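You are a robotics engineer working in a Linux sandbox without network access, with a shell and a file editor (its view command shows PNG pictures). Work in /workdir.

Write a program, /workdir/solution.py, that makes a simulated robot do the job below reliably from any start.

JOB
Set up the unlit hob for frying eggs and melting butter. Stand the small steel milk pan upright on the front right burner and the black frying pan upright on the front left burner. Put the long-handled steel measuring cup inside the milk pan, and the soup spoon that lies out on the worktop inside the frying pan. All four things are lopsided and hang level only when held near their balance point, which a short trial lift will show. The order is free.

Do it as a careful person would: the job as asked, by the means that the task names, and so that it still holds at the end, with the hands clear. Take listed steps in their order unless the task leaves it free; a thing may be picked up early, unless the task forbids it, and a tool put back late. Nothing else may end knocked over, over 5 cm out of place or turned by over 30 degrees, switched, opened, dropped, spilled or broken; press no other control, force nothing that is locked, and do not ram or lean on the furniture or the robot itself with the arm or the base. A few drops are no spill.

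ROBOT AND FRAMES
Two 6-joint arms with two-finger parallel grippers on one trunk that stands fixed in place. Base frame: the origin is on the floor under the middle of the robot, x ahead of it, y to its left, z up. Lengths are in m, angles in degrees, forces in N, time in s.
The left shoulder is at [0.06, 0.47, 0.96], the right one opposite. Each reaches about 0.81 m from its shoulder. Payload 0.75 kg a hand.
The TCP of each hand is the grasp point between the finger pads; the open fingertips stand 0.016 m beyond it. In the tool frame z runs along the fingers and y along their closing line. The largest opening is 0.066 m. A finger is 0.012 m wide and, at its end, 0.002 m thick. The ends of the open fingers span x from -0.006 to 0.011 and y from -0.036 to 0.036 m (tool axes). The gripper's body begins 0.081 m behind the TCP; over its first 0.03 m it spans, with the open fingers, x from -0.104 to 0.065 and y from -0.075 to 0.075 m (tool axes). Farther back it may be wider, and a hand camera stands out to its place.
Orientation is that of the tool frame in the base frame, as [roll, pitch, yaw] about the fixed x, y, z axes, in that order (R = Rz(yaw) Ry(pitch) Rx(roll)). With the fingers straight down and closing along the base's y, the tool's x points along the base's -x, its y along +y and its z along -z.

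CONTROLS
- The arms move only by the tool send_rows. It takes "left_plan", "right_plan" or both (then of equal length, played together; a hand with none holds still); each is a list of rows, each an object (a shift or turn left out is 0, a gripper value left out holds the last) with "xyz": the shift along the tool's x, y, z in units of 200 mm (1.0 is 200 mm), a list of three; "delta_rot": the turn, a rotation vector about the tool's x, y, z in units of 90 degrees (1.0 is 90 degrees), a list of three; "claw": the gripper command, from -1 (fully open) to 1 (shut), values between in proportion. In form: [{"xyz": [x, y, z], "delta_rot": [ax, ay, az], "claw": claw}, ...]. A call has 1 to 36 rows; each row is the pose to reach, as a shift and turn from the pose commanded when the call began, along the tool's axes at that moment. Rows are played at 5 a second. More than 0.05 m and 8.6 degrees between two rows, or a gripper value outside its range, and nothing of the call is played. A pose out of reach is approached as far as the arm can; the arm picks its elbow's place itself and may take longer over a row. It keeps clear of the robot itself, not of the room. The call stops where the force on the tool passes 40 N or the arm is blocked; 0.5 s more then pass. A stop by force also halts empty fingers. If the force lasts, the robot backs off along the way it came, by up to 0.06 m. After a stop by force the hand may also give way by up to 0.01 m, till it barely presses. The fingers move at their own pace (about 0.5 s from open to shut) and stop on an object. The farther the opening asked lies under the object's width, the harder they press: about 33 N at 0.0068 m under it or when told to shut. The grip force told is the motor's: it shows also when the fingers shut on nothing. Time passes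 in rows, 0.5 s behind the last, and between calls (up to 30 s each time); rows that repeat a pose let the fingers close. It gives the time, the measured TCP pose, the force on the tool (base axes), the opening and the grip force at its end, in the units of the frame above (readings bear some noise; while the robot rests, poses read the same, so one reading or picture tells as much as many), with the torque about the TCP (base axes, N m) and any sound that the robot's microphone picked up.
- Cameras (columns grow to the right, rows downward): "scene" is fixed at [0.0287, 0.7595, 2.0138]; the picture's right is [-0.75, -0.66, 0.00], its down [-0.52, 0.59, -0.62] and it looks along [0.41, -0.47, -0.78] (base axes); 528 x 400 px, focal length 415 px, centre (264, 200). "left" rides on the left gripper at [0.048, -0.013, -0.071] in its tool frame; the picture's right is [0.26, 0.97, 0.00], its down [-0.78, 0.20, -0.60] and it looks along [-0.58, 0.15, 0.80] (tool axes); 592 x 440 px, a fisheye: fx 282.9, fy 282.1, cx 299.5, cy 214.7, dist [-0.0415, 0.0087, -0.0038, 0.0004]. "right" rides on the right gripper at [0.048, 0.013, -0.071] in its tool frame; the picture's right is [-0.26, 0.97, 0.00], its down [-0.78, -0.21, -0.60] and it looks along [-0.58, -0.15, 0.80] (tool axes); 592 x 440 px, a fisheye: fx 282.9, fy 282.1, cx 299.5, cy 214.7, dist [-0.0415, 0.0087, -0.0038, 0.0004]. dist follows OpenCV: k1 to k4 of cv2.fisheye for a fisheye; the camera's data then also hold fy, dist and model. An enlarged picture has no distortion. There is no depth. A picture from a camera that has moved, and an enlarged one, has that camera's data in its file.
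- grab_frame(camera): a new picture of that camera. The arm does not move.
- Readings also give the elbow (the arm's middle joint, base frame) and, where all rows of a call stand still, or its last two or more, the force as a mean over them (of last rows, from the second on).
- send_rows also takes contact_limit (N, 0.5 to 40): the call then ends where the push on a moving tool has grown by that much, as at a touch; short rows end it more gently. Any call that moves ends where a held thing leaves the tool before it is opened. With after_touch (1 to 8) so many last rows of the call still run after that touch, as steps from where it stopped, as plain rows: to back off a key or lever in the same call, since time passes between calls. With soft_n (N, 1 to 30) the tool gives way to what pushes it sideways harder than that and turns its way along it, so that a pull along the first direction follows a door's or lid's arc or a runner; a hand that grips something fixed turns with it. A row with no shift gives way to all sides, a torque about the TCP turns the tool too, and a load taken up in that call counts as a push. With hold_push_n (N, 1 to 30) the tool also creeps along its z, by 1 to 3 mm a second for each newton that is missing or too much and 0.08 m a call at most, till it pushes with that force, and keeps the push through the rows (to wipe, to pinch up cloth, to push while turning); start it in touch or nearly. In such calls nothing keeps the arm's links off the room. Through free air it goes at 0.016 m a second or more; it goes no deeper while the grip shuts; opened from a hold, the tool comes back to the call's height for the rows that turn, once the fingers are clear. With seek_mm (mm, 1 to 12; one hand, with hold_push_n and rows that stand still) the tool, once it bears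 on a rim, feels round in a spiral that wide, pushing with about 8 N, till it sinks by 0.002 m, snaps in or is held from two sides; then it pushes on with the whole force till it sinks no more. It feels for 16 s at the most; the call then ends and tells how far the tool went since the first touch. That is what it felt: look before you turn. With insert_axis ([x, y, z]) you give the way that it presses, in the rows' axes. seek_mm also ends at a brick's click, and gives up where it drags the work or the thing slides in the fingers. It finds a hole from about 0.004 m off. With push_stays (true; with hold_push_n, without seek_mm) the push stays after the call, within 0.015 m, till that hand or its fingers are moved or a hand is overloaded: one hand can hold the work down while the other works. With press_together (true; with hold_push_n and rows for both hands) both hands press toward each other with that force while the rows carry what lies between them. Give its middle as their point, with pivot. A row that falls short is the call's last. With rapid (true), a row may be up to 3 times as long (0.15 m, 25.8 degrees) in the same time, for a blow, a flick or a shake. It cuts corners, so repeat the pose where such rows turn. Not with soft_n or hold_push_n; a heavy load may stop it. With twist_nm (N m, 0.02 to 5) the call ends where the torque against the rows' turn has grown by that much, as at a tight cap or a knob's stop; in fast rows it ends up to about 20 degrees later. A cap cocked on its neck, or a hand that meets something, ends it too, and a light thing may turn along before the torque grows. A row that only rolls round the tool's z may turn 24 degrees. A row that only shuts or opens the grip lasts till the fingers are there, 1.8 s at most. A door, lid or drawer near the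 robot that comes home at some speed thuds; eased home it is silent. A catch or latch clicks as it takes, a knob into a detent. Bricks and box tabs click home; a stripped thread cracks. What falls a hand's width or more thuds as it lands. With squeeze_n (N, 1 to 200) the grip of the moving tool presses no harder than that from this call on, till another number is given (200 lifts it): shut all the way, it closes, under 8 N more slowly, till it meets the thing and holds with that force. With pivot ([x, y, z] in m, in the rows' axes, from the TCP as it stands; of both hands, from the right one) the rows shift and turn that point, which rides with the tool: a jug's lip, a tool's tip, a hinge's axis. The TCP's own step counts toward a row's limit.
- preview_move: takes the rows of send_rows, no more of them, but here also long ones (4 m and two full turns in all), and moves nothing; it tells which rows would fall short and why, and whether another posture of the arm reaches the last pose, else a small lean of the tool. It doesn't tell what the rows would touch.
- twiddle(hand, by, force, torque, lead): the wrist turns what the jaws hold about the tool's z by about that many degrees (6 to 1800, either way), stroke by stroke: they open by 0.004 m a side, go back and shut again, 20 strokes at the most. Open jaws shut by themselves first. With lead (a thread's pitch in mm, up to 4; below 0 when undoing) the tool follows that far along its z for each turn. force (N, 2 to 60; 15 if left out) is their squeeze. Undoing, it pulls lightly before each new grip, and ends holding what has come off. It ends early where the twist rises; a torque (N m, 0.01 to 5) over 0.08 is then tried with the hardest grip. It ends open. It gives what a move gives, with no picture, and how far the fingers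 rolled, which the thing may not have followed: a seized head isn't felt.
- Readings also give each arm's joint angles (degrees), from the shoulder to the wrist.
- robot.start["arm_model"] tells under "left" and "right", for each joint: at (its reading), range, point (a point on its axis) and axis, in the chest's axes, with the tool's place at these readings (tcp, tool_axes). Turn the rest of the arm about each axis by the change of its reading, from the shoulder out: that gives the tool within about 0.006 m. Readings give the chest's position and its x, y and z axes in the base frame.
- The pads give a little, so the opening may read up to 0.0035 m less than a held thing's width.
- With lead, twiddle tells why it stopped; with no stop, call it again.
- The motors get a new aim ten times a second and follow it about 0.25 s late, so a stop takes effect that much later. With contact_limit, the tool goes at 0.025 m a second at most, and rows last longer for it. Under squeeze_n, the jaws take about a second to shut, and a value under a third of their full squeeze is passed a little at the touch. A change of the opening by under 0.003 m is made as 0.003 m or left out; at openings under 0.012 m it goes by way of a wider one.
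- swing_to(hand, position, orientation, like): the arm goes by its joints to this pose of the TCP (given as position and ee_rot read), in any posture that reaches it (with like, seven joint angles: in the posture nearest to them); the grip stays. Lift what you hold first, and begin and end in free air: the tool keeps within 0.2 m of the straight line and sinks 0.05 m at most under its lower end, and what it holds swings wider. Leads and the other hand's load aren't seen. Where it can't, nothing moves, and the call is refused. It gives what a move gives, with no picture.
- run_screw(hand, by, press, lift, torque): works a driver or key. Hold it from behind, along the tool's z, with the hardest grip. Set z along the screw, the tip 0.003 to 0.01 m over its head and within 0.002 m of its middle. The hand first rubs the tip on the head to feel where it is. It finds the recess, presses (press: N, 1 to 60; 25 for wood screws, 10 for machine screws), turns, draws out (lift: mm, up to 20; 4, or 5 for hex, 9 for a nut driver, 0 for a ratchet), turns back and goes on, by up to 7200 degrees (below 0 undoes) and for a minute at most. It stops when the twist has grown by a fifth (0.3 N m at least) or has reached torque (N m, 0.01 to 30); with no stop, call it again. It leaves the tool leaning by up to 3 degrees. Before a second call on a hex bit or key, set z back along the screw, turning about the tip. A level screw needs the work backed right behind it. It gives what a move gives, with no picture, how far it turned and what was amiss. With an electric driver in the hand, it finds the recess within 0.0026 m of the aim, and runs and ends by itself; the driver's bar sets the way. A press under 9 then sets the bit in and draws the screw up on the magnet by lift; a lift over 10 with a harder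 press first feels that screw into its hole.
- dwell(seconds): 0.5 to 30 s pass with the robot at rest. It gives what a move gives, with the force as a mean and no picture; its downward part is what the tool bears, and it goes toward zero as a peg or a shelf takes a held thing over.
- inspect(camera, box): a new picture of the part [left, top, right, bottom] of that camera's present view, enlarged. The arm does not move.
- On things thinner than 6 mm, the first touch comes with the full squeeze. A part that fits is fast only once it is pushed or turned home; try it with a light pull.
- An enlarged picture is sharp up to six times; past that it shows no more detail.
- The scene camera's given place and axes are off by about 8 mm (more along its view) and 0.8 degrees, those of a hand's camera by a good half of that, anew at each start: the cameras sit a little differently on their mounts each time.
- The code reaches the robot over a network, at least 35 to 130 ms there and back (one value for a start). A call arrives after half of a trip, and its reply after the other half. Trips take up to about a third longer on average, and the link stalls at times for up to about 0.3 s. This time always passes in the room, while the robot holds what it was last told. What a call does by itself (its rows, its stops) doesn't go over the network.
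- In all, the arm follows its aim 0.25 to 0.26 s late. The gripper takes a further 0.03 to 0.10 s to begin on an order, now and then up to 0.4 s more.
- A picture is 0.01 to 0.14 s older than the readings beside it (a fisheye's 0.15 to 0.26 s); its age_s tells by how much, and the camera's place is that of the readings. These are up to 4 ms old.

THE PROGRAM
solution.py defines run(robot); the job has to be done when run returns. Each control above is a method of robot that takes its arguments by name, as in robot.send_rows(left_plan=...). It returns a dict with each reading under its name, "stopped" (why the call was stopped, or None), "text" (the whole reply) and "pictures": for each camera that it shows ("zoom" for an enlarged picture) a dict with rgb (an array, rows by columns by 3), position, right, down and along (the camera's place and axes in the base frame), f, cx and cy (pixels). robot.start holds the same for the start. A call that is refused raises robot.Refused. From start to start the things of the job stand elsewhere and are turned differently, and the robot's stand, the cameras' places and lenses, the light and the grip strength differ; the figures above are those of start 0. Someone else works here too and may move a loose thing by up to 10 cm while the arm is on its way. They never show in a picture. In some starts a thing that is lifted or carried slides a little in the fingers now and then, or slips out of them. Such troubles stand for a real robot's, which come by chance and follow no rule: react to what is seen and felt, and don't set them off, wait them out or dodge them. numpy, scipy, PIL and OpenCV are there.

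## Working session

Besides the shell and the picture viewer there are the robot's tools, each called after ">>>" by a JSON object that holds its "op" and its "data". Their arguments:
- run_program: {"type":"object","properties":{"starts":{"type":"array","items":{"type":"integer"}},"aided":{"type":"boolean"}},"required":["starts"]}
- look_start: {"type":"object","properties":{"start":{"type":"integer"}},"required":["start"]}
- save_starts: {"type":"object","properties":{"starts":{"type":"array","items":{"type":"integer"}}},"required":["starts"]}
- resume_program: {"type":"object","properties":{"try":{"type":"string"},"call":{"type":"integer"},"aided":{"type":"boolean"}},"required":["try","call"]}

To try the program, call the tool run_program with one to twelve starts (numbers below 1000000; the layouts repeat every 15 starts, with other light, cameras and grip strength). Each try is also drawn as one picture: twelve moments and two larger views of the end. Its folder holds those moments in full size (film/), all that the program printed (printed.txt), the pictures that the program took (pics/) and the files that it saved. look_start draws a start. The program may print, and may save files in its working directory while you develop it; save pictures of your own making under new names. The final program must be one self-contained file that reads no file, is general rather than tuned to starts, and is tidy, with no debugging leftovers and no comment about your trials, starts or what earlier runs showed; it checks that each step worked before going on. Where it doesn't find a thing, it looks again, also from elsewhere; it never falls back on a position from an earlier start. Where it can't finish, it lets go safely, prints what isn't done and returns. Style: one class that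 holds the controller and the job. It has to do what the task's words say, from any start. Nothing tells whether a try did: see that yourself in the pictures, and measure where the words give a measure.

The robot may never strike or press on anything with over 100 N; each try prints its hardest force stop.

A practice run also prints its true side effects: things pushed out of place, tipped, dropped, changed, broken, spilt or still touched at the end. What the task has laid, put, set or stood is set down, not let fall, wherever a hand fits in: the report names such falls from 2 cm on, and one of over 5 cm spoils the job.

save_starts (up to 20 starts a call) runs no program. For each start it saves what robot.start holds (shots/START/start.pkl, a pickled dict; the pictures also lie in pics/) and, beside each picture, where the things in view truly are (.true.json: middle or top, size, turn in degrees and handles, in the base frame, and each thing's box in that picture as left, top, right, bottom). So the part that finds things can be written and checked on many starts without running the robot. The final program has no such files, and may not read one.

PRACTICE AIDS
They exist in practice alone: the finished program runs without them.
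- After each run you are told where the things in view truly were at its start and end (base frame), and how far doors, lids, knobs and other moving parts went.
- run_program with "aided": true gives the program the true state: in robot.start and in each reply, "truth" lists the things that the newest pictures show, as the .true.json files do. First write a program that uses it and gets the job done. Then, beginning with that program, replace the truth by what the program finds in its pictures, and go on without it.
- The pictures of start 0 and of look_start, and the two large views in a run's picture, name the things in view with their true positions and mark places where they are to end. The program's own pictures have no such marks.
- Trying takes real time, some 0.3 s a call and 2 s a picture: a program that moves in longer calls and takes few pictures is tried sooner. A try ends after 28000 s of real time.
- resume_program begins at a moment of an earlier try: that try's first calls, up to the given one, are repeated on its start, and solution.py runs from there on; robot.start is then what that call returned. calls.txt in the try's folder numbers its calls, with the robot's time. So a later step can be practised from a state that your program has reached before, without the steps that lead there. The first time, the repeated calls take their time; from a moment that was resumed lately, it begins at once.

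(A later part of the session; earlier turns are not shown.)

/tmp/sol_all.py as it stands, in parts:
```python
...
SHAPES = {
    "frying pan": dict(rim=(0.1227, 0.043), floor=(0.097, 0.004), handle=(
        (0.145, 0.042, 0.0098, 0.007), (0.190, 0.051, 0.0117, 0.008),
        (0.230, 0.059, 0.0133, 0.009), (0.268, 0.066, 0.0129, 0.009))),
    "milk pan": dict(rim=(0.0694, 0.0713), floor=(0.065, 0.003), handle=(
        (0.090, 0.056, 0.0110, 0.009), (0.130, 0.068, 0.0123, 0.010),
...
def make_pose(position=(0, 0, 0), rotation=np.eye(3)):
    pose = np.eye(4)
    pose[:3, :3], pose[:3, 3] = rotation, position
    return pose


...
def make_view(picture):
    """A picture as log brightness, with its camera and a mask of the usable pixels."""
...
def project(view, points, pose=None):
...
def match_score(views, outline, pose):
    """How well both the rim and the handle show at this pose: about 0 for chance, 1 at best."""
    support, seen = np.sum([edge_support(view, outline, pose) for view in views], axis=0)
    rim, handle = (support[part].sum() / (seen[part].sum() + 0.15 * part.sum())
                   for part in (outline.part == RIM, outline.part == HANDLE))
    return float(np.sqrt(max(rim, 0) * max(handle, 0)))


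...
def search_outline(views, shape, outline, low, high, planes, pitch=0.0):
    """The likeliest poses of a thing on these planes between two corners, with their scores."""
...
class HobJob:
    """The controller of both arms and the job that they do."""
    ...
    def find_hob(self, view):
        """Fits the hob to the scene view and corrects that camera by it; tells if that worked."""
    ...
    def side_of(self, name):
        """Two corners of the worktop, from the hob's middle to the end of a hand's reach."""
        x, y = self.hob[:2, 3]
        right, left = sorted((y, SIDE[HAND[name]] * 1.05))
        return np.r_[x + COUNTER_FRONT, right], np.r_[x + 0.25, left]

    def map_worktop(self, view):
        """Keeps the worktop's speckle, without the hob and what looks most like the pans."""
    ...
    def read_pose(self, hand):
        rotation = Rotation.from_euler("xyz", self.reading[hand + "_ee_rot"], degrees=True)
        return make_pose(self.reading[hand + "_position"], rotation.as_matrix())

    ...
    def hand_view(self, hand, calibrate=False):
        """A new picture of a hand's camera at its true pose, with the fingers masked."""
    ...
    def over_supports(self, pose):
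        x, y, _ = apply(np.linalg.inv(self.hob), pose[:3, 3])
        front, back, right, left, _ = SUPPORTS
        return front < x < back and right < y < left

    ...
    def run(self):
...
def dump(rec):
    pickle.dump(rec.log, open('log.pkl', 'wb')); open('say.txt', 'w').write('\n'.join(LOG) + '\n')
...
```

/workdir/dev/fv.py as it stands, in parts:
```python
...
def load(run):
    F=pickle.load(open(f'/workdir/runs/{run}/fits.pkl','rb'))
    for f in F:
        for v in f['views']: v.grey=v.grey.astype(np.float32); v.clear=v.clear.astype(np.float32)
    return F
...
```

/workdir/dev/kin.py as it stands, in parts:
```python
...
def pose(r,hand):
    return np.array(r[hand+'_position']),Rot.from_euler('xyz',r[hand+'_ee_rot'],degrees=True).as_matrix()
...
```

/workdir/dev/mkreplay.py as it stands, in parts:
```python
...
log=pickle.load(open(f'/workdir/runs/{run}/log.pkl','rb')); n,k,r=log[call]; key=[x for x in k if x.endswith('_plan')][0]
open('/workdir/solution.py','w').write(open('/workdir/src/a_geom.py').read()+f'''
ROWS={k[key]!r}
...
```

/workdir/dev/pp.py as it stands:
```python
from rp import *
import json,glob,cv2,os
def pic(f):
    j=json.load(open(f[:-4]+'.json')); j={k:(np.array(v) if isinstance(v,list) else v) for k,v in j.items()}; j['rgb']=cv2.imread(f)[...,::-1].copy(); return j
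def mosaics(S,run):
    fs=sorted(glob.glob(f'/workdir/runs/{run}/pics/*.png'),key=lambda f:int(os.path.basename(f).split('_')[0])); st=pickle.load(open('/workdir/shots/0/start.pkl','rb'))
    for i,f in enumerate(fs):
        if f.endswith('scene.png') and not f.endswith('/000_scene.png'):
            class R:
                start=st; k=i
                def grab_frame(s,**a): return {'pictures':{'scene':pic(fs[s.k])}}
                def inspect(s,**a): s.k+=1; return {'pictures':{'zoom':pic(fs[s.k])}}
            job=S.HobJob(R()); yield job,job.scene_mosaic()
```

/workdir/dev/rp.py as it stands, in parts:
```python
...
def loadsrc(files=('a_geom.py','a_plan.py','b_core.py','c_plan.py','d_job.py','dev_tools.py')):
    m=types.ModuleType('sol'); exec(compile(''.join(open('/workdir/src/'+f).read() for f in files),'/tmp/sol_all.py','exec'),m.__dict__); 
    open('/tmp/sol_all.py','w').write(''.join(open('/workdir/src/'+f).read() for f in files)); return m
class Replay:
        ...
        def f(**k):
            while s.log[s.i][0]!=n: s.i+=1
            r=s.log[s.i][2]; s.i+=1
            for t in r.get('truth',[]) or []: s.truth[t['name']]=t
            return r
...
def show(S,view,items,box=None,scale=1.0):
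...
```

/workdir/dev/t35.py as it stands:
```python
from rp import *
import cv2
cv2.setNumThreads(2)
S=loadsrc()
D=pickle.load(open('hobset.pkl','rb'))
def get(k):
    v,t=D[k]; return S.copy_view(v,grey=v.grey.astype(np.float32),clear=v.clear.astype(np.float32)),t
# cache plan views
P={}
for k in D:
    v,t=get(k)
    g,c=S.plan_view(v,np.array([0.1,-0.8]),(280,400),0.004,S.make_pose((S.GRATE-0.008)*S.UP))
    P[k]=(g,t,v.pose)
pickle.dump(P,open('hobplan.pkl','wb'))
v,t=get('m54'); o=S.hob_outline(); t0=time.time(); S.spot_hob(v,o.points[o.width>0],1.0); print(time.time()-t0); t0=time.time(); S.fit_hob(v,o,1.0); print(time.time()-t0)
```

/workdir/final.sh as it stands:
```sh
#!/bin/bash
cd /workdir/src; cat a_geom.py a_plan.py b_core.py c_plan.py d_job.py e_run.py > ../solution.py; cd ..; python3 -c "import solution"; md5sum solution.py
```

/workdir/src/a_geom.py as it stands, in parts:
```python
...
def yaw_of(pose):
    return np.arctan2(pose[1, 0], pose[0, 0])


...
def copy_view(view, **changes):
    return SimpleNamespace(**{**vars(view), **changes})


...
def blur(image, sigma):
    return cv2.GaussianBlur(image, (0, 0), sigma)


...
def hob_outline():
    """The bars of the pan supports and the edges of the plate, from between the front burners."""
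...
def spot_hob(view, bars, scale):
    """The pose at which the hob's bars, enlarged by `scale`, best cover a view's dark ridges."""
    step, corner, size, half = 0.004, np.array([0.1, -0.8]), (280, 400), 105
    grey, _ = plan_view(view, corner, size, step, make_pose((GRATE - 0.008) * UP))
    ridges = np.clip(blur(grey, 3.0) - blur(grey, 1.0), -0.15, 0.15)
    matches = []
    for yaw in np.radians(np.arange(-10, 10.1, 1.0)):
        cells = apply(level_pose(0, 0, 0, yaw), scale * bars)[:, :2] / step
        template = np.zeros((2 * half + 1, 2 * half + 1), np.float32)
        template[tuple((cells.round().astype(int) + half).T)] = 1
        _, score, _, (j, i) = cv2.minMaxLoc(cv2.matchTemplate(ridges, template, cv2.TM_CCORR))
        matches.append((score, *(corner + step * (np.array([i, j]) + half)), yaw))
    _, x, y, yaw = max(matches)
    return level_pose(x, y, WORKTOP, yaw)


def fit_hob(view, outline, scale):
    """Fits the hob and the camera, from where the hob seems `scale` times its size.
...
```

```bash
cd /workdir/dev && sed -i 's/np.array(\[0.1,-0.8\]),(280,400)/np.array([-0.1,-0.8]),(330,400)/' t35.py && sed -i 's/np.array(\[0.1,-0.8\])/np.array([-0.1,-0.8])/' t36.py && python3 t35.py && time python3 t36.py | sed 's/np.float64//g'
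```

```text
0.07561349868774414
0.3565688133239746
old median 1.59 [(1.13, 's1019', (-0.019), (0.065)), (1.16, 's1075', (0.011), (-0.001)), (1.18, 's1071', (-0.005), (-0.003)), (1.19, 's1072', (-0.005), (-0.017)), (1.24, 's1094', (0.009), (-0.003)), (1.25, 's1082', (0.003), (0.027)), (1.26, 's1031', (0.003), (0.035)), (1.27, 's1081', (0.011), (0.005))] [1.66]
  far [(0.043, 's1090'), (0.044, 's1085'), (0.051, 's1009'), (0.054, 's1065'), (0.068, 's1019')]
hat median 1.77 [(1.42, 's1094', (0.009), (-0.003)), (1.45, 's1093', (0.017), (0.001)), (1.47, 's1054', (-0.003), (0.007)), (1.47, 's1090', (-0.025), (0.035)), (1.49, 's1032', (0.011), (0.007)), (1.49, 's1081', (0.011), (0.005)), (1.5, 's1026', (0.023), (-0.003)), (1.51, 's1039', (-0.019), (0.027))] [1.82]
  far [(0.044, 's1085'), (0.045, 'm30'), (0.047, 's1065'), (0.056, 's1009'), (0.068, 's1019')]
ori median 1.89 [(1.23, 's1039', (-0.019), (0.031)), (1.33, 's1075', (0.015), (-0.005)), (1.36, 's1083', (0.027), (0.033)), (1.37, 's1014', (0.005), (-0.017)), (1.47, 's1031', (0.003), (0.035)), (1.52, 's1081', (0.011), (0.005)), (1.54, 's1024', (0.009), (-0.001)), (1.55, 'm28', (0.009), (-0.011))] [1.77]
  far [(0.044, 's1085'), (0.045, 'm24'), (0.047, 's1065'), (0.056, 's1009'), (0.068, 's1019')]
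ori2 median 1.88 [(1.23, 's1075', (0.015), (0.003)), (1.33, 's1039', (-0.019), (0.031)), (1.34, 's1083', (0.027), (0.033)), (1.38, 's1014', (0.005), (-0.017)), (1.46, 's1090', (-0.025), (0.035)), (1.47, 's1019', (-0.019), (0.065)), (1.48, 's1031', (0.003), (0.035)), (1.5, 's1081', (0.011), (0.005))] [1.8]
  far [(0.044, 's1085'), (0.045, 'm24'), (0.047, 's1065'), (0.056, 's1009'), (0.068, 's1019')]
real	1m9.674s
user	1m9.660s
sys	0m0.212s
```

```bash
cd /workdir && python3 - <<'EOF'
p='src/a_geom.py'; s=open(p).read()
s=s.replace('''np.array([0.1, -0.8]), (280, 400), 105''','''np.array([-0.1, -0.8]), (330, 400), 105''')
s=s.replace('''    ridges = np.clip(blur(grey, 3.0) - blur(grey, 1.0), -0.15, 0.15)
''','''    depth = np.minimum(cv2.morphologyEx(blur(grey, 0.7), cv2.MORPH_BLACKHAT, np.ones((7, 7))), 0.3)
    ridges = blur(depth, 1.0) - blur(depth, 5.0)
''')
open(p,'w').write(s)
EOF
cd dev && cat > t37.py <<'EOF'
from rp import *
import cv2
cv2.setNumThreads(1)
S=loadsrc()
D=pickle.load(open('hobset.pkl','rb')); ks=list(D)[int(sys.argv[1])::2]; D={k:D[k] for k in ks}
o=S.hob_outline(); R={}
for k in ks:
    v,t=D[k]; v=S.copy_view(v,grey=v.grey.astype(np.float32),clear=v.clear.astype(np.float32))
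    fits=[S.fit_hob(v,o,s) for s in np.linspace(.96,1.05,10)]
    R[k]=[(f[0],f[2][0,3]-t[0],f[2][1,3]-t[1],np.degrees(S.yaw_of(f[2]))) for f in fits]
pickle.dump(R,open(f'/tmp/hobres{sys.argv[1]}.pkl','wb'))
EOF
(OMP_NUM_THREADS=1 python3 t37.py 0 & sleep 20; OMP_NUM_THREADS=1 python3 t37.py 1; wait); python3 - <<'EOF'
import pickle,numpy as np
R={**pickle.load(open('/tmp/hobres0.pkl','rb')),**pickle.load(open('/tmp/hobres1.pkl','rb'))}
B=sorted((max(v)+(k,int(np.argmax([f[0] for f in v])),sum(f[0]>max(v)[0]-.02 for f in v)) for k,v in R.items()))
for b in B[:14]: print('%.2f %.3f %.3f %.1f'%b[:4],b[4:])
print([('%.2f %.3f %.3f %.1f'%b[:4],b[4:]) for b in B if b[4]=='m54'])
print('mosaics',np.round(sorted(b[0] for b in B if b[4][0]=='m'),2))
print('worst place'); 
for b in sorted(B,key=lambda b:-np.hypot(b[1],b[2]))[:8]: print('%.2f %.3f %.3f %.1f'%b[:4],b[4:])
EOF
```

```text
0.41 0.000 -0.008 0.5 ('s1029', 1, np.int64(10))
0.44 0.030 0.006 -0.2 ('s1081', 5, np.int64(10))
0.47 0.016 -0.004 0.0 ('s1048', 5, np.int64(9))
0.49 0.004 -0.000 0.3 ('s1044', 9, np.int64(10))
0.53 0.024 -0.004 0.2 ('s1075', 0, np.int64(10))
0.53 -0.006 -0.005 -0.5 ('s1034', 3, np.int64(10))
0.54 -0.018 -0.001 -0.7 ('s1039', 3, np.int64(8))
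0.54 0.021 -0.001 0.3 ('s1023', 8, np.int64(9))
0.55 0.017 -0.009 -0.1 ('s1097', 0, np.int64(10))
0.55 0.035 0.013 -0.9 ('s1083', 1, np.int64(10))
0.55 0.007 -0.003 0.3 ('m28', 8, np.int64(10))
0.57 0.003 0.006 -0.5 ('s1047', 7, np.int64(9))
0.57 0.012 0.008 -0.2 ('s1057', 7, np.int64(9))
0.58 -0.019 0.005 0.5 ('s1089', 8, np.int64(6))
[('0.78 -0.021 -0.007 0.4', ('m54', 5, np.int64(9)))]
mosaics [0.55 0.61 0.61 0.64 0.64 0.66 0.67 0.68 0.68 0.68 0.68 0.69 0.69 0.7
 0.71 0.71 0.73 0.73 0.73 0.73 0.74 0.74 0.75 0.75 0.75 0.76 0.76 0.76
 0.77 0.77 0.78 0.78 0.79 0.8  0.8  0.81 0.81 0.81 0.82 0.82 0.83 0.83
 0.83 0.84 0.84 0.84 0.84 0.84 0.85 0.86 0.87 0.88]
worst place
0.55 0.035 0.013 -0.9 ('s1083', 1, np.int64(10))
0.64 -0.029 0.020 1.0 ('s1003', 7, np.int64(8))
0.75 -0.033 -0.010 1.1 ('m30', 5, np.int64(5))
0.44 0.030 0.006 -0.2 ('s1081', 5, np.int64(10))
0.59 0.003 0.027 -0.4 ('s1014', 0, np.int64(2))
0.53 0.024 -0.004 0.2 ('s1075', 0, np.int64(10))
0.60 0.020 0.015 -0.7 ('s1098', 1, np.int64(8))
0.69 0.019 0.013 -0.7 ('s1025', 1, np.int64(9))
```

```bash
cd /workdir && ./final.sh && awk 'length>100' solution.py | wc -l && cp -r src old/src_023 && rm -f dev/hobplan.pkl; df -h /workdir | tail -1
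```

```text
3d95d4cc826effb51595a608e60442bd  solution.py
0
/dev/vda        252G   15G   67G  18% /
```

>>> {"op": "run_program", "data": {"starts": [54,1081,1029,1014,1048,1019]}}

```text
start 54: the program ran to its end; ended at 359 s after 345 calls; force stops 0; side effects: none; picture: runs/028_start54/film.png
truly, at the start (base frame, m): milk pan middle [0.309, -0.407, 0.959], turned 95.0 degrees; front right burner top [0.535, -0.26, 0.957], turned -90.0 degrees; frying pan middle [0.5, 0.547, 0.948], turned 90.0 degrees; front left burner top [0.535, 0.19, 0.957], turned -90.0 degrees; measuring cup middle [0.328, -0.816, 0.936], turned -110.0 degrees; soup spoon middle [0.298, 0.609, 0.919], turned -79.0 degrees; front left burner knob middle [0.398, 0.097, 0.93], turned to 0.0 degrees (shut 0.0, open 180.0); back left burner knob middle [0.398, 0.031, 0.93], turned to 0.0 degrees (shut 0.0, open 180.0); front right burner knob middle [0.398, -0.167, 0.93], turned to 0.0 degrees (shut 0.0, open 180.0); back right burner knob middle [0.398, -0.101, 0.93], turned to 0.0 degrees (shut 0.0, open 180.0); middle burner knob middle [0.398, -0.035, 0.93], turned to 0.0 degrees (shut 0.0, open 180.0); oven temperature knob middle [0.266, -0.155, 0.812], turned to -0.0 degrees (shut 0.0, open 290.0); oven function knob middle [0.266, 0.035, 0.812], turned to -0.0 degrees (shut 0.0, open 180.0); front left burner cap middle [0.535, 0.19, 0.938], turned -90.0 degrees; front right burner cap middle [0.535, -0.26, 0.938], turned -90.0 degrees; left pan support middle [0.64, 0.188, 0.938], turned -90.0 degrees
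truly, at the end (base frame, m): milk pan middle [0.53, -0.338, 1.006], turned -90.0 degrees; front right burner top [0.535, -0.26, 0.957], turned -90.0 degrees; frying pan middle [0.536, 0.267, 0.995], turned 87.0 degrees; front left burner top [0.535, 0.19, 0.957], turned -90.0 degrees; measuring cup middle [0.499, -0.266, 1.0], turned -149.0 degrees; soup spoon middle [0.531, 0.186, 0.971], turned -78.0 degrees; oven temperature knob middle [0.266, -0.155, 0.812], turned to -0.0 degrees (shut 0.0, open 290.0); front right burner knob middle [0.398, -0.167, 0.93], turned to 0.0 degrees (shut 0.0, open 180.0); front left burner knob middle [0.398, 0.097, 0.93], turned to 0.0 degrees (shut 0.0, open 180.0); back right burner knob middle [0.398, -0.101, 0.93], turned to 0.0 degrees (shut 0.0, open 180.0); back left burner knob middle [0.398, 0.031, 0.93], turned to 0.0 degrees (shut 0.0, open 180.0); middle burner knob middle [0.398, -0.035, 0.93], turned to 0.0 degrees (shut 0.0, open 180.0)
truly, parts that move: front left burner knob turns from 0 (shut) to 180 (open) degrees: 0 at the start, 0 to 0 on the way, 0 at the end; back left burner knob turns from 0 (shut) to 180 (open) degrees: 0 at the start, 0 to 0 on the way, 0 at the end; front right burner knob turns from 0 (shut) to 180 (open) degrees: 0 at the start, 0 to 0 on the way, 0 at the end; back right burner knob turns from 0 (shut) to 180 (open) degrees: 0 at the start, 0 to 0 on the way, 0 at the end; middle burner knob turns from 0 (shut) to 180 (open) degrees: 0 at the start, 0 to 0 on the way, 0 at the end; oven temperature knob turns from 0 (shut) to 290 (open) degrees: -0 at the start, -0 to -0 on the way, -0 at the end; oven function knob turns from 0 (shut) to 180 (open) degrees: -0 at the start,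 -0 to -0 on the way, -0 at the end; built-in fridge door turns from 0 (shut) to 90 (open) degrees: 0 at the start, 0 to 0 on the way, 0 at the end

start 1081: the program ran to its end; ended at 336 s after 316 calls; force stops 0; side effects: none; picture: runs/028_start1081/film.png
truly, at the start (base frame, m): milk pan middle [0.474, -0.535, 0.959], turned 152.0 degrees; front right burner top [0.587, -0.31, 0.957], turned -90.0 degrees; frying pan middle [0.55, 0.497, 0.948], turned 90.0 degrees; front left burner top [0.585, 0.14, 0.957], turned -90.0 degrees; measuring cup middle [0.399, -0.783, 0.936], turned 104.0 degrees; soup spoon middle [0.42, 0.6, 0.919], turned 0.0 degrees; front right burner knob middle [0.448, -0.217, 0.93], turned to 0.0 degrees (shut 0.0, open 180.0); back right burner knob middle [0.448, -0.151, 0.93], turned to 0.0 degrees (shut 0.0, open 180.0); front left burner knob middle [0.448, 0.047, 0.93], turned to 0.0 degrees (shut 0.0, open 180.0); middle burner knob middle [0.448, -0.085, 0.93], turned to 0.0 degrees (shut 0.0, open 180.0); back left burner knob middle [0.448, -0.019, 0.93], turned to 0.0 degrees (shut 0.0, open 180.0); oven temperature knob middle [0.316, -0.205, 0.812], turned to 0.0 degrees (shut 0.0, open 290.0); oven function knob middle [0.316, -0.015, 0.812], turned to -0.0 degrees (shut 0.0, open 180.0); front right burner cap middle [0.585, -0.31, 0.938], turned -90.0 degrees; front left burner cap middle [0.585, 0.14, 0.938], turned -90.0 degrees
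truly, at the end (base frame, m): milk pan middle [0.516, -0.302, 1.006], turned 180.0 degrees; front right burner top [0.587, -0.31, 0.957], turned -90.0 degrees; frying pan middle [0.585, 0.205, 0.995], turned 90.0 degrees; front left burner top [0.585, 0.14, 0.957], turned -90.0 degrees; measuring cup middle [0.565, -0.333, 1.0], turned -136.0 degrees; soup spoon middle [0.574, 0.126, 0.971], turned -30.0 degrees; oven temperature knob middle [0.316, -0.205, 0.812], turned to 0.0 degrees (shut 0.0, open 290.0); front right burner knob middle [0.448, -0.217, 0.93], turned to 0.0 degrees (shut 0.0, open 180.0); back right burner knob middle [0.448, -0.151, 0.93], turned to 0.0 degrees (shut 0.0, open 180.0); middle burner knob middle [0.448, -0.085, 0.93], turned to 0.0 degrees (shut 0.0, open 180.0); front left burner knob middle [0.448, 0.047, 0.93], turned to 0.0 degrees (shut 0.0, open 180.0)
truly, parts that move: front right burner knob turns from 0 (shut) to 180 (open) degrees: 0 at the start, 0 to 0 on the way, 0 at the end; back right burner knob turns from 0 (shut) to 180 (open) degrees: 0 at the start, 0 to 0 on the way, 0 at the end; front left burner knob turns from 0 (shut) to 180 (open) degrees: 0 at the start, 0 to 0 on the way, 0 at the end; middle burner knob turns from 0 (shut) to 180 (open) degrees: 0 at the start, 0 to 0 on the way, 0 at the end; back left burner knob turns from 0 (shut) to 180 (open) degrees: 0 at the start, 0 to 0 on the way, 0 at the end; oven temperature knob turns from 0 (shut) to 290 (open) degrees: 0 at the start, 0 to 0 on the way, 0 at the end; oven function knob turns from 0 (shut) to 180 (open) degrees: -0 at the start, -0 to -0 on the way, -0 at the end; kettle switch turns from 0 (shut) to 14 (open) degrees: -0 at the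 start, -0 to -0 on the way, -0 at the end

start 1029: the program ran to its end; ended at 300 s after 275 calls; force stops 0; side effects: none; picture: runs/028_start1029/film.png
truly, at the start (base frame, m): milk pan middle [0.309, -0.407, 0.959], turned 95.0 degrees; front right burner top [0.535, -0.26, 0.957], turned -90.0 degrees; frying pan middle [0.5, 0.547, 0.948], turned 90.0 degrees; front left burner top [0.535, 0.19, 0.957], turned -90.0 degrees; measuring cup middle [0.328, -0.816, 0.936], turned -110.0 degrees; soup spoon middle [0.298, 0.609, 0.919], turned -79.0 degrees; front right burner knob middle [0.398, -0.167, 0.93], turned to 0.0 degrees (shut 0.0, open 180.0); front left burner knob middle [0.398, 0.097, 0.93], turned to 0.0 degrees (shut 0.0, open 180.0); back left burner knob middle [0.398, 0.031, 0.93], turned to 0.0 degrees (shut 0.0, open 180.0); back right burner knob middle [0.398, -0.101, 0.93], turned to 0.0 degrees (shut 0.0, open 180.0); middle burner knob middle [0.398, -0.035, 0.93], turned to 0.0 degrees (shut 0.0, open 180.0); front right burner cap middle [0.535, -0.26, 0.938], turned -90.0 degrees; oven function knob middle [0.266, 0.035, 0.812], turned to -0.0 degrees (shut 0.0, open 180.0); oven temperature knob middle [0.266, -0.155, 0.812], turned to -0.0 degrees (shut 0.0, open 290.0); front left burner cap middle [0.535, 0.19, 0.938], turned -90.0 degrees; right pan support middle [0.64, -0.258, 0.938], turned -90.0 degrees
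truly, at the end (base frame, m): milk pan middle [0.458, -0.254, 1.006], turned 180.0 degrees; front right burner top [0.535, -0.26, 0.957], turned -90.0 degrees; frying pan middle [0.534, 0.259, 0.995], turned 90.0 degrees; front left burner top [0.535, 0.19, 0.957], turned -90.0 degrees; measuring cup middle [0.507, -0.284, 1.0], turned -122.0 degrees; soup spoon middle [0.533, 0.178, 0.971], turned -61.0 degrees; oven temperature knob middle [0.266, -0.155, 0.812], turned to -0.0 degrees (shut 0.0, open 290.0); front right burner knob middle [0.398, -0.167, 0.93], turned to 0.0 degrees (shut 0.0, open 180.0); front left burner knob middle [0.398, 0.097, 0.93], turned to 0.0 degrees (shut 0.0, open 180.0); back right burner knob middle [0.398, -0.101, 0.93], turned to 0.0 degrees (shut 0.0, open 180.0); back left burner knob middle [0.398, 0.031, 0.93], turned to 0.0 degrees (shut 0.0, open 180.0); middle burner knob middle [0.398, -0.035, 0.93], turned to 0.0 degrees (shut 0.0, open 180.0)
truly, parts that move: front right burner knob turns from 0 (shut) to 180 (open) degrees: 0 at the start, 0 to 0 on the way, 0 at the end; front left burner knob turns from 0 (shut) to 180 (open) degrees: 0 at the start, 0 to 0 on the way, 0 at the end; back left burner knob turns from 0 (shut) to 180 (open) degrees: 0 at the start, 0 to 0 on the way, 0 at the end; back right burner knob turns from 0 (shut) to 180 (open) degrees: 0 at the start, 0 to 0 on the way, 0 at the end; middle burner knob turns from 0 (shut) to 180 (open) degrees: 0 at the start, 0 to 0 on the way, 0 at the end; oven function knob turns from 0 (shut) to 180 (open) degrees: -0 at the start, -0 to -0 on the way, -0 at the end; oven temperature knob turns from 0 (shut) to 290 (open) degrees: -0 at the start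, -0 to -0 on the way, -0 at the end; kettle switch turns from 0 (shut) to 14 (open) degrees: -0 at the start, -0 to -0 on the way, -0 at the end

start 1014: the program ran to its end; ended at 338 s after 330 calls; force stops 0; side effects: none; picture: runs/028_start1014/film.png
truly, at the start (base frame, m): milk pan middle [0.309, -0.407, 0.959], turned 95.0 degrees; front right burner top [0.535, -0.26, 0.957], turned -90.0 degrees; frying pan middle [0.5, 0.547, 0.948], turned 90.0 degrees; front left burner top [0.535, 0.19, 0.957], turned -90.0 degrees; measuring cup middle [0.328, -0.816, 0.936], turned -110.0 degrees; soup spoon middle [0.298, 0.609, 0.919], turned -79.0 degrees; front left burner knob middle [0.398, 0.097, 0.93], turned to 0.0 degrees (shut 0.0, open 180.0); back left burner knob middle [0.398, 0.031, 0.93], turned to 0.0 degrees (shut 0.0, open 180.0); front right burner knob middle [0.398, -0.167, 0.93], turned to 0.0 degrees (shut 0.0, open 180.0); back right burner knob middle [0.398, -0.101, 0.93], turned to 0.0 degrees (shut 0.0, open 180.0); middle burner knob middle [0.398, -0.035, 0.93], turned to 0.0 degrees (shut 0.0, open 180.0); oven temperature knob middle [0.266, -0.155, 0.812], turned to -0.0 degrees (shut 0.0, open 290.0); oven function knob middle [0.266, 0.035, 0.812], turned to -0.0 degrees (shut 0.0, open 180.0); front left burner cap middle [0.535, 0.19, 0.938], turned -90.0 degrees; front right burner cap middle [0.535, -0.26, 0.938], turned -90.0 degrees; left pan support middle [0.64, 0.188, 0.938], turned -90.0 degrees
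truly, at the end (base frame, m): milk pan middle [0.461, -0.255, 1.006], turned 179.0 degrees; frying pan middle [0.536, 0.264, 0.995], turned 89.0 degrees; front left burner top [0.535, 0.19, 0.957], turned -90.0 degrees; measuring cup middle [0.509, -0.285, 1.0], turned -137.0 degrees; soup spoon middle [0.535, 0.187, 0.971], turned -62.0 degrees; oven temperature knob middle [0.266, -0.155, 0.812], turned to -0.0 degrees (shut 0.0, open 290.0); front right burner knob middle [0.398, -0.167, 0.93], turned to 0.0 degrees (shut 0.0, open 180.0); front left burner knob middle [0.398, 0.097, 0.93], turned to 0.0 degrees (shut 0.0, open 180.0); back right burner knob middle [0.398, -0.101, 0.93], turned to 0.0 degrees (shut 0.0, open 180.0); oven function knob middle [0.266, 0.035, 0.812], turned to -0.0 degrees (shut 0.0, open 180.0); back left burner knob middle [0.398, 0.031, 0.93], turned to 0.0 degrees (shut 0.0, open 180.0); middle burner knob middle [0.398, -0.035, 0.93], turned to 0.0 degrees (shut 0.0, open 180.0)
truly, parts that move: front left burner knob turns from 0 (shut) to 180 (open) degrees: 0 at the start, 0 to 0 on the way, 0 at the end; back left burner knob turns from 0 (shut) to 180 (open) degrees: 0 at the start, 0 to 0 on the way, 0 at the end; front right burner knob turns from 0 (shut) to 180 (open) degrees: 0 at the start, 0 to 0 on the way, 0 at the end; back right burner knob turns from 0 (shut) to 180 (open) degrees: 0 at the start, 0 to 0 on the way, 0 at the end; middle burner knob turns from 0 (shut) to 180 (open) degrees: 0 at the start, 0 to 0 on the way, 0 at the end; oven temperature knob turns from 0 (shut) to 290 (open) degrees: -0 at the start, -0 to -0 on the way, -0 at the end; oven function knob turns from 0 (shut) to 180 (open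) degrees: -0 at the start, -0 to -0 on the way, -0 at the end; built-in fridge door turns from 0 (shut) to 90 (open) degrees: 0 at the start, 0 to 0 on the way, 0 at the end

start 1048: the program ran to its end; ended at 291 s after 288 calls; force stops 0; side effects: none; picture: runs/028_start1048/film.png
truly, at the start (base frame, m): milk pan middle [0.423, -0.475, 0.959], turned 90.0 degrees; front right burner top [0.535, -0.31, 0.957], turned -90.0 degrees; frying pan middle [0.5, 0.497, 0.948], turned 90.0 degrees; front left burner top [0.535, 0.14, 0.957], turned -90.0 degrees; measuring cup middle [0.342, -0.72, 0.936], turned -1.0 degrees; soup spoon middle [0.316, 0.601, 0.919], turned -74.0 degrees; front left burner knob middle [0.398, 0.047, 0.93], turned to 0.0 degrees (shut 0.0, open 180.0); back left burner knob middle [0.398, -0.019, 0.93], turned to 0.0 degrees (shut 0.0, open 180.0); back right burner knob middle [0.398, -0.151, 0.93], turned to 0.0 degrees (shut 0.0, open 180.0); middle burner knob middle [0.398, -0.085, 0.93], turned to 0.0 degrees (shut 0.0, open 180.0); front right burner knob middle [0.398, -0.217, 0.93], turned to 0.0 degrees (shut 0.0, open 180.0); front left burner cap middle [0.535, 0.14, 0.938], turned -90.0 degrees; oven function knob middle [0.266, -0.015, 0.812], turned to 0.0 degrees (shut 0.0, open 180.0); oven temperature knob middle [0.266, -0.205, 0.812], turned to -0.0 degrees (shut 0.0, open 290.0); front right burner cap middle [0.535, -0.31, 0.938], turned -90.0 degrees; left pan support middle [0.64, 0.138, 0.938], turned -90.0 degrees
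truly, at the end (base frame, m): milk pan middle [0.45, -0.304, 1.006], turned 179.0 degrees; front right burner top [0.535, -0.31, 0.957], turned -90.0 degrees; frying pan middle [0.535, 0.215, 0.995], turned 88.0 degrees; front left burner top [0.535, 0.14, 0.957], turned -90.0 degrees; measuring cup middle [0.548, -0.307, 0.999], turned 0.0 degrees; soup spoon middle [0.534, 0.135, 0.971], turned -33.0 degrees; oven temperature knob middle [0.266, -0.205, 0.812], turned to -0.0 degrees (shut 0.0, open 290.0); front right burner knob middle [0.398, -0.217, 0.93], turned to 0.0 degrees (shut 0.0, open 180.0); back right burner knob middle [0.398, -0.151, 0.93], turned to 0.0 degrees (shut 0.0, open 180.0); middle burner knob middle [0.398, -0.085, 0.93], turned to 0.0 degrees (shut 0.0, open 180.0); front left burner knob middle [0.398, 0.047, 0.93], turned to 0.0 degrees (shut 0.0, open 180.0); back left burner knob middle [0.398, -0.019, 0.93], turned to 0.0 degrees (shut 0.0, open 180.0)
truly, parts that move: front left burner knob turns from 0 (shut) to 180 (open) degrees: 0 at the start, 0 to 0 on the way, 0 at the end; back left burner knob turns from 0 (shut) to 180 (open) degrees: 0 at the start, 0 to 0 on the way, 0 at the end; back right burner knob turns from 0 (shut) to 180 (open) degrees: 0 at the start, 0 to 0 on the way, 0 at the end; middle burner knob turns from 0 (shut) to 180 (open) degrees: 0 at the start, 0 to 0 on the way, 0 at the end; front right burner knob turns from 0 (shut) to 180 (open) degrees: 0 at the start, 0 to 0 on the way, 0 at the end; oven function knob turns from 0 (shut) to 180 (open) degrees: 0 at the start, 0 to 0 on the way, 0 at the end; oven temperature knob turns from 0 (shut) to 290 (open) degrees: -0 at the start, -0 to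 -0 on the way, -0 at the end; built-in fridge door turns from 0 (shut) to 90 (open) degrees: 0 at the start, 0 to 0 on the way, 0 at the end

start 1019: the program ran to its end; ended at 249 s after 268 calls; force stops 0; side effects: none; picture: runs/028_start1019/film.png
truly, at the start (base frame, m): milk pan middle [0.423, -0.375, 0.959], turned 90.0 degrees; front right burner top [0.535, -0.21, 0.957], turned -90.0 degrees; frying pan middle [0.5, 0.597, 0.948], turned 90.0 degrees; front left burner top [0.535, 0.24, 0.957], turned -90.0 degrees; measuring cup middle [0.41, -0.609, 0.936], turned 27.0 degrees; soup spoon middle [0.37, 0.7, 0.919], turned 0.0 degrees; front left burner knob middle [0.398, 0.147, 0.93], turned to 0.0 degrees (shut 0.0, open 180.0); back left burner knob middle [0.398, 0.081, 0.93], turned to 0.0 degrees (shut 0.0, open 180.0); middle burner knob middle [0.398, 0.015, 0.93], turned to 0.0 degrees (shut 0.0, open 180.0); front left burner cap middle [0.535, 0.24, 0.938], turned -90.0 degrees; back right burner knob middle [0.398, -0.051, 0.93], turned to 0.0 degrees (shut 0.0, open 180.0); front right burner knob middle [0.398, -0.117, 0.93], turned to 0.0 degrees (shut 0.0, open 180.0); left pan support middle [0.64, 0.238, 0.938], turned -90.0 degrees; kettle switch middle [0.622, -0.633, 0.948], turned to -0.0 degrees (shut 0.0, open 14.0); top cutlery drawer middle [0.478, -0.605, 0.775], slid to 0.0 (shut 0.0, open 0.433); kettle lid middle [0.7, -0.745, 1.116], turned 125.0 degrees
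truly, at the end (base frame, m): milk pan middle [0.459, -0.206, 1.006], turned 177.0 degrees; frying pan middle [0.537, 0.315, 0.995], turned 88.0 degrees; front left burner top [0.535, 0.24, 0.957], turned -90.0 degrees; measuring cup middle [0.555, -0.195, 0.999], turned 31.0 degrees; soup spoon middle [0.533, 0.233, 0.971], turned -2.0 degrees; front left burner knob middle [0.398, 0.147, 0.93], turned to 0.0 degrees (shut 0.0, open 180.0); oven temperature knob middle [0.266, -0.105, 0.812], turned to 0.0 degrees (shut 0.0, open 290.0); front right burner knob middle [0.398, -0.117, 0.93], turned to 0.0 degrees (shut 0.0, open 180.0); back left burner knob middle [0.398, 0.081, 0.93], turned to 0.0 degrees (shut 0.0, open 180.0); back right burner knob middle [0.398, -0.051, 0.93], turned to 0.0 degrees (shut 0.0, open 180.0); middle burner knob middle [0.398, 0.015, 0.93], turned to 0.0 degrees (shut 0.0, open 180.0)
truly, parts that move: front left burner knob turns from 0 (shut) to 180 (open) degrees: 0 at the start, 0 to 0 on the way, 0 at the end; back left burner knob turns from 0 (shut) to 180 (open) degrees: 0 at the start, 0 to 0 on the way, 0 at the end; middle burner knob turns from 0 (shut) to 180 (open) degrees: 0 at the start, 0 to 0 on the way, 0 at the end; back right burner knob turns from 0 (shut) to 180 (open) degrees: 0 at the start, 0 to 0 on the way, 0 at the end; front right burner knob turns from 0 (shut) to 180 (open) degrees: 0 at the start, 0 to 0 on the way, 0 at the end; kettle switch turns from 0 (shut) to 14 (open) degrees: -0 at the start, -0 to -0 on the way, -0 at the end; top cutlery drawer slides from 0 (shut) to 433 (open) mm: 0 at the start, 0 to 0 on the way, 0 at the end; oven temperature knob turns from 0 (shut) to 290 (open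) degrees: 0 at the start, 0 to 0 on the way, 0 at the end
```

```bash
cd /workdir; ls runs/028_start1081 runs/028_start1081/film; for d in runs/028_*; do echo $d: $(cat $d/printed.txt); done; cat dev/seg.sh
```

```text
runs/028_start1081:
calls.txt
film
film.png
pics
printed.txt
solution.py

runs/028_start1081/film:
00_0s.png
01_19s.png
02_50s.png
03_65s.png
04_84s.png
05_117s.png
06_141s.png
07_176s.png
08_206s.png
09_244s.png
10_293s.png
11_336s.png
runs/028_start1014:
runs/028_start1019:
runs/028_start1029:
runs/028_start1048:
runs/028_start1081:
runs/028_start54:
#!/bin/bash
# seg.sh RUN "start regex" "end regex" [nth]
sed -e 's/ cpu.*//' -e 's/ lag \[\([^|]*\)|[^]]*\]/ lag \1/' -e 's/F \[[^]]*\]//' -e 's/ truth / T/' -e 's/frying pan/FP/; s/milk pan/MP/; s/measuring cup/CUP/; s/soup spoon/SP/; s/firmly_held/fh/' -e 's/^ *//' /workdir/runs/$1/say.txt | cut -c1-180 | awk -v a="$2" -v b="$3" -v n="${4:-1}" '$0 ~ a {c++; if (c==n) p=1} p; p && $0 ~ b {exit}' | grep -vE "^> |^fix|^< (lift|carry|set_down|try|reach|look_for)"
```

View /workdir/runs/028_start1081/film.png

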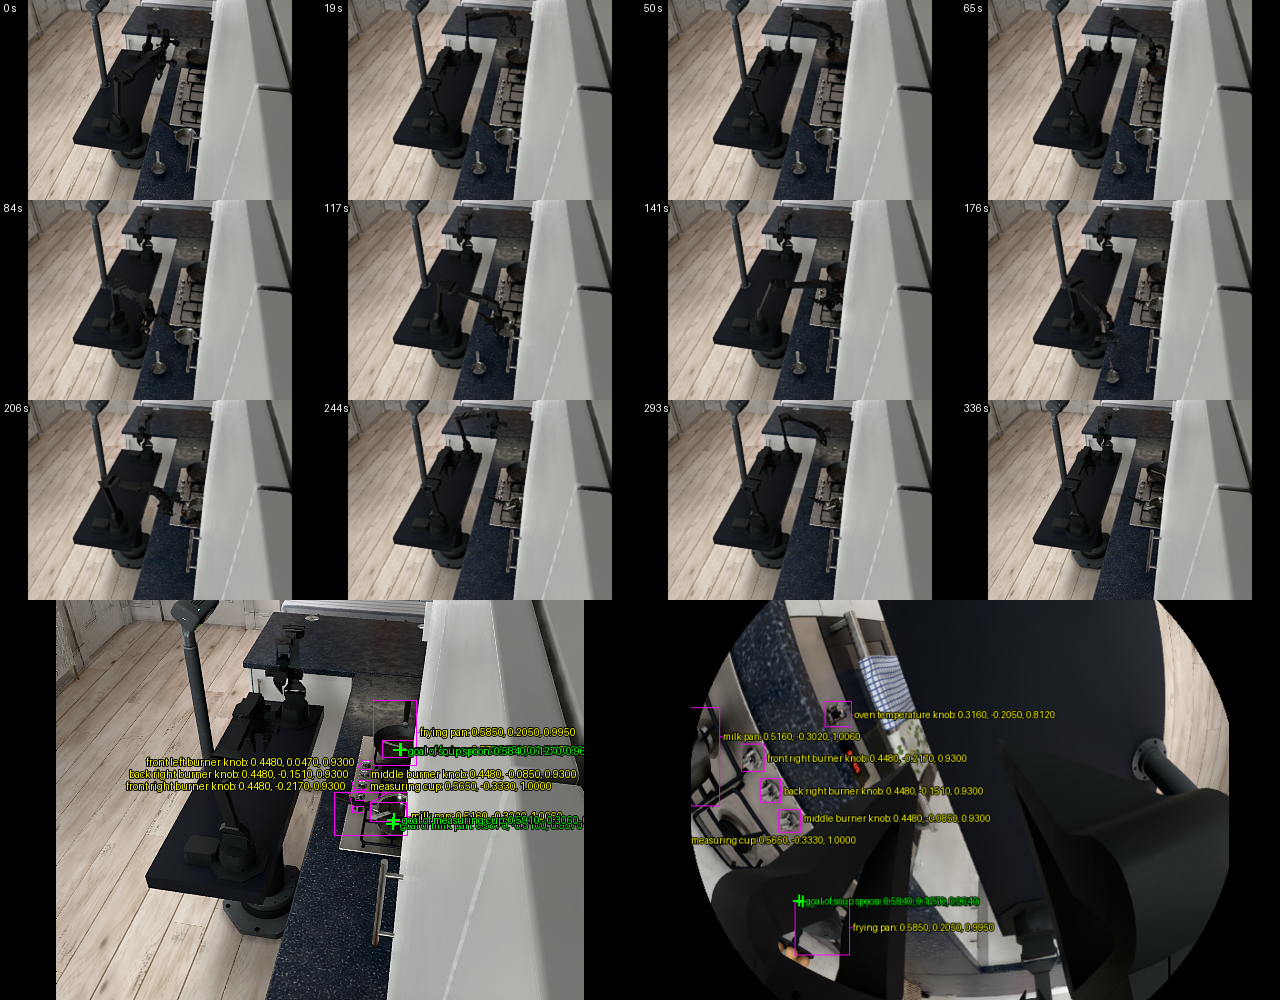

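```bash
cd /workdir && awk '{print}' runs/028_start1081/calls.txt | cut -c1-110 | sed -n '55,100p'; ls runs/028_start1081/pics/*.png | sed 's/.*\///' | tr '\n' ' '
```

```text
55 58.6 s grab_frame
56 58.8 s inspect
57 60.1 s send_rows
58 60.3 s grab_frame
59 60.4 s inspect
60 62.0 s send_rows
61 62.1 s grab_frame
62 62.3 s inspect
63 63.7 s send_rows
64 63.8 s grab_frame
65 64.0 s inspect
66 65.1 s send_rows
67 65.2 s grab_frame
68 65.4 s inspect
69 66.3 s send_rows
70 67.4 s send_rows
71 68.2 s send_rows
72 69.1 s send_rows
73 70.5 s send_rows
74 72.4 s send_rows
75 72.5 s grab_frame
76 72.7 s inspect
77 77.0 s send_rows
78 79.1 s swing_to
79 81.4 s swing_to
80 81.5 s grab_frame
81 83.8 s swing_to
82 83.9 s grab_frame
83 86.1 s swing_to
84 86.2 s grab_frame
85 88.6 s swing_to
86 88.8 s grab_frame
87 91.4 s swing_to
88 91.5 s grab_frame
89 102.7 s send_rows
90 104.8 s send_rows
91 104.9 s grab_frame
92 105.1 s inspect
93 106.3 s send_rows
94 107.1 s send_rows
95 108.4 s send_rows
96 108.5 s grab_frame
97 108.7 s inspect
98 109.8 s send_rows
99 111.5 s send_rows
100 112.7 s send_rows
000_left.png 000_right.png 000_scene.png 003_scene.png 004_zoom.png 005_zoom.png 006_zoom.png 007_zoom.png 008_zoom.png 009_zoom.png 010_zoom.png 011_zoom.png 012_zoom.png 015_left.png 017_left.png 019_left.png 022_left.png 024_left.png 033_left.png 034_zoom.png 039_left.png 040_zoom.png 046_left.png 047_zoom.png 049_left.png 050_zoom.png 052_left.png 053_zoom.png 056_left.png 057_zoom.png 059_left.png 060_zoom.png 062_left.png 063_zoom.png 066_left.png 067_zoom.png 069_left.png 070_zoom.png 072_left.png 073_zoom.png 075_left.png 077_zoom.png 085_left.png 086_zoom.png 091_right.png 094_right.png 096_right.png 098_right.png 101_right.png 105_right.png 106_zoom.png 111_right.png 112_zoom.png 117_right.png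 118_zoom.png 121_right.png 122_zoom.png 124_right.png 125_zoom.png 127_right.png 128_zoom.png 131_right.png 132_zoom.png 134_right.png 135_zoom.png 137_right.png 138_zoom.png 141_right.png 142_zoom.png 144_right.png 145_zoom.png 155_right.png 156_zoom.png 161_right.png 163_zoom.png 168_right.png 171_right.png 172_zoom.png 177_right.png 178_zoom.png 184_right.png 185_zoom.png 191_right.png 192_zoom.png 194_right.png 195_zoom.png 197_right.png 198_zoom.png 200_right.png 201_zoom.png 203_right.png 204_zoom.png 206_right.png 208_zoom.png 210_right.png 211_zoom.png 213_right.png 214_zoom.png 216_right.png 217_zoom.png 219_right.png 220_zoom.png 222_right.png 223_zoom.png 225_right.png 226_zoom.png 229_right.png 230_zoom.png 232_right.png 233_zoom.png 235_right.png 236_zoom.png 238_right.png 239_zoom.png 241_right.png 242_zoom.png 245_right.png 246_zoom.png 247_right.png 248_zoom.png 261_right.png 262_zoom.png 265_zoom.png 266_zoom.png 267_zoom.png 268_zoom.png 273_left.png 275_left.png 276_zoom.png 280_left.png 282_left.png 284_left.png 286_left.png 288_left.png 291_scene.png 292_zoom.png 293_zoom.png 294_zoom.png 295_zoom.png 296_zoom.png 297_zoom.png 298_zoom.png 299_zoom.png 300_zoom.png 305_left.png 306_zoom.png 311_left.png 312_zoom.png 333_left.png 334_zoom.png 343_left.png 344_zoom.png 347_zoom.png 348_zoom.png 349_zoom.png 350_zoom.png 
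```

```bash
cd /workdir/dev && cat >> pp.py <<'EOF'
def hand_views(S,job,run,files,calibrate=True,opening=0.066):
    """Replays hand pictures of an unaided run."""
    st=pickle.load(open(f'/workdir/runs/{run}/start.pkl','rb')) if os.path.exists(f'/workdir/runs/{run}/start.pkl') else pickle.load(open('/workdir/shots/0/start.pkl','rb'))
    out=[]
    for f in files:
        hand='left' if 'left' in f else 'right'
        j0=S.HobJob.__new__(S.HobJob); j0.reading=st
        mount=np.linalg.inv(j0.read_pose(hand))@S.make_view(st['pictures'][hand]).pose
        p=pic(f'/workdir/runs/{run}/pics/{f}'); T=S.make_view(p).pose@np.linalg.inv(mount)
        job.reading=dict(job.reading); job.reading[hand+'_position']=T[:3,3]; job.reading[hand+'_ee_rot']=S.Rotation.from_matrix(T[:3,:3]).as_euler('xyz',degrees=True); job.reading[hand+'_grip_width']=opening
        class R:
            def grab_frame(s,**a): return {'pictures':{hand:p}}
        job.robot=R(); out.append(job.hand_view(hand,calibrate))
    return out
def survey_files(run,hand):
    return [os.path.basename(f) for f in sorted(glob.glob(f'/workdir/runs/{run}/pics/*_{hand}.png')) if not os.path.basename(f).startswith('000')][:5]
EOF
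cat > t38.py <<'EOF'
from pp import *
S=loadsrc(); run=sys.argv[1]
job,sc=next(mosaics(S,run)); print(job.find_hob(sc),job.hob[:3,3]); job.map_worktop(sc)
vs=hand_views(S,job,run,survey_files(run,'left')); print(len(job.fixes['left']),job.arm_error['left'].round(3))
name='soup spoon'; views=vs+[sc]; low,high=job.side_of(name); items=[]
for level in (S.WORKTOP,S.GRATE):
    for s,p in S.search_outline(views,S.SHAPES[name],job.outlines[name],low,high,[S.make_pose(level*S.UP)]):
        print(level,'%.2f'%s,p[:3,3].round(3),round(np.degrees(S.yaw_of(p))),job.over_supports(p),[round(S.match_score([v],job.outlines[name],p),2) for v in views]); items.append((job.outlines[name],p,(0,255,0) if level<.92 else (0,0,255)))
ims=[show(S,v,items) for v in vs]
px=S.project(sc,np.array([.5,.4,.92])).astype(int); a=show(S,sc,items)[max(px[1]-110,0):max(px[1]-110,0)+220,px[0]-148:px[0]+148]
ims.append(cv2.resize(a,(592,440)))
cv2.imwrite('/tmp/v.png',np.vstack([np.hstack(ims[:3]),np.hstack(ims[3:])]))
EOF
python3 t38.py 028_start1081
```

```text
True [ 0.59707676 -0.06490587  0.91      ]
4 [ 0.01   0.034 -0.033 -0.034  0.032 -0.021  0.01  -0.001 -0.013  0.001
  0.003 -0.001  0.015  0.036  0.003]
0.91 0.46 [0.529 0.247 0.91 ] -15 True [0.0, 0.0, 0.53, 0.0, 0.0, 0.28]
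0.91 0.42 [0.619 0.245 0.91 ] -159 True [0.0, 0.0, 0.41, 0.0, 0.0, 0.38]
0.91 0.38 [0.5  0.64 0.91] -180 False [0.0, 0.22, 0.0, 0.0, 0.64, 0.38]
0.957 0.43 [0.618 0.187 0.957] -140 True [0.0, 0.0, 0.51, 0.0, 0.0, 0.27]
0.957 0.34 [0.622 0.256 0.957] -154 True [0.0, 0.0, 0.44, 0.0, 0.0, 0.19]
0.957 0.35 [0.536 0.189 0.957] -24 True [0.0, 0.0, 0.42, 0.0, 0.0, 0.21]
```

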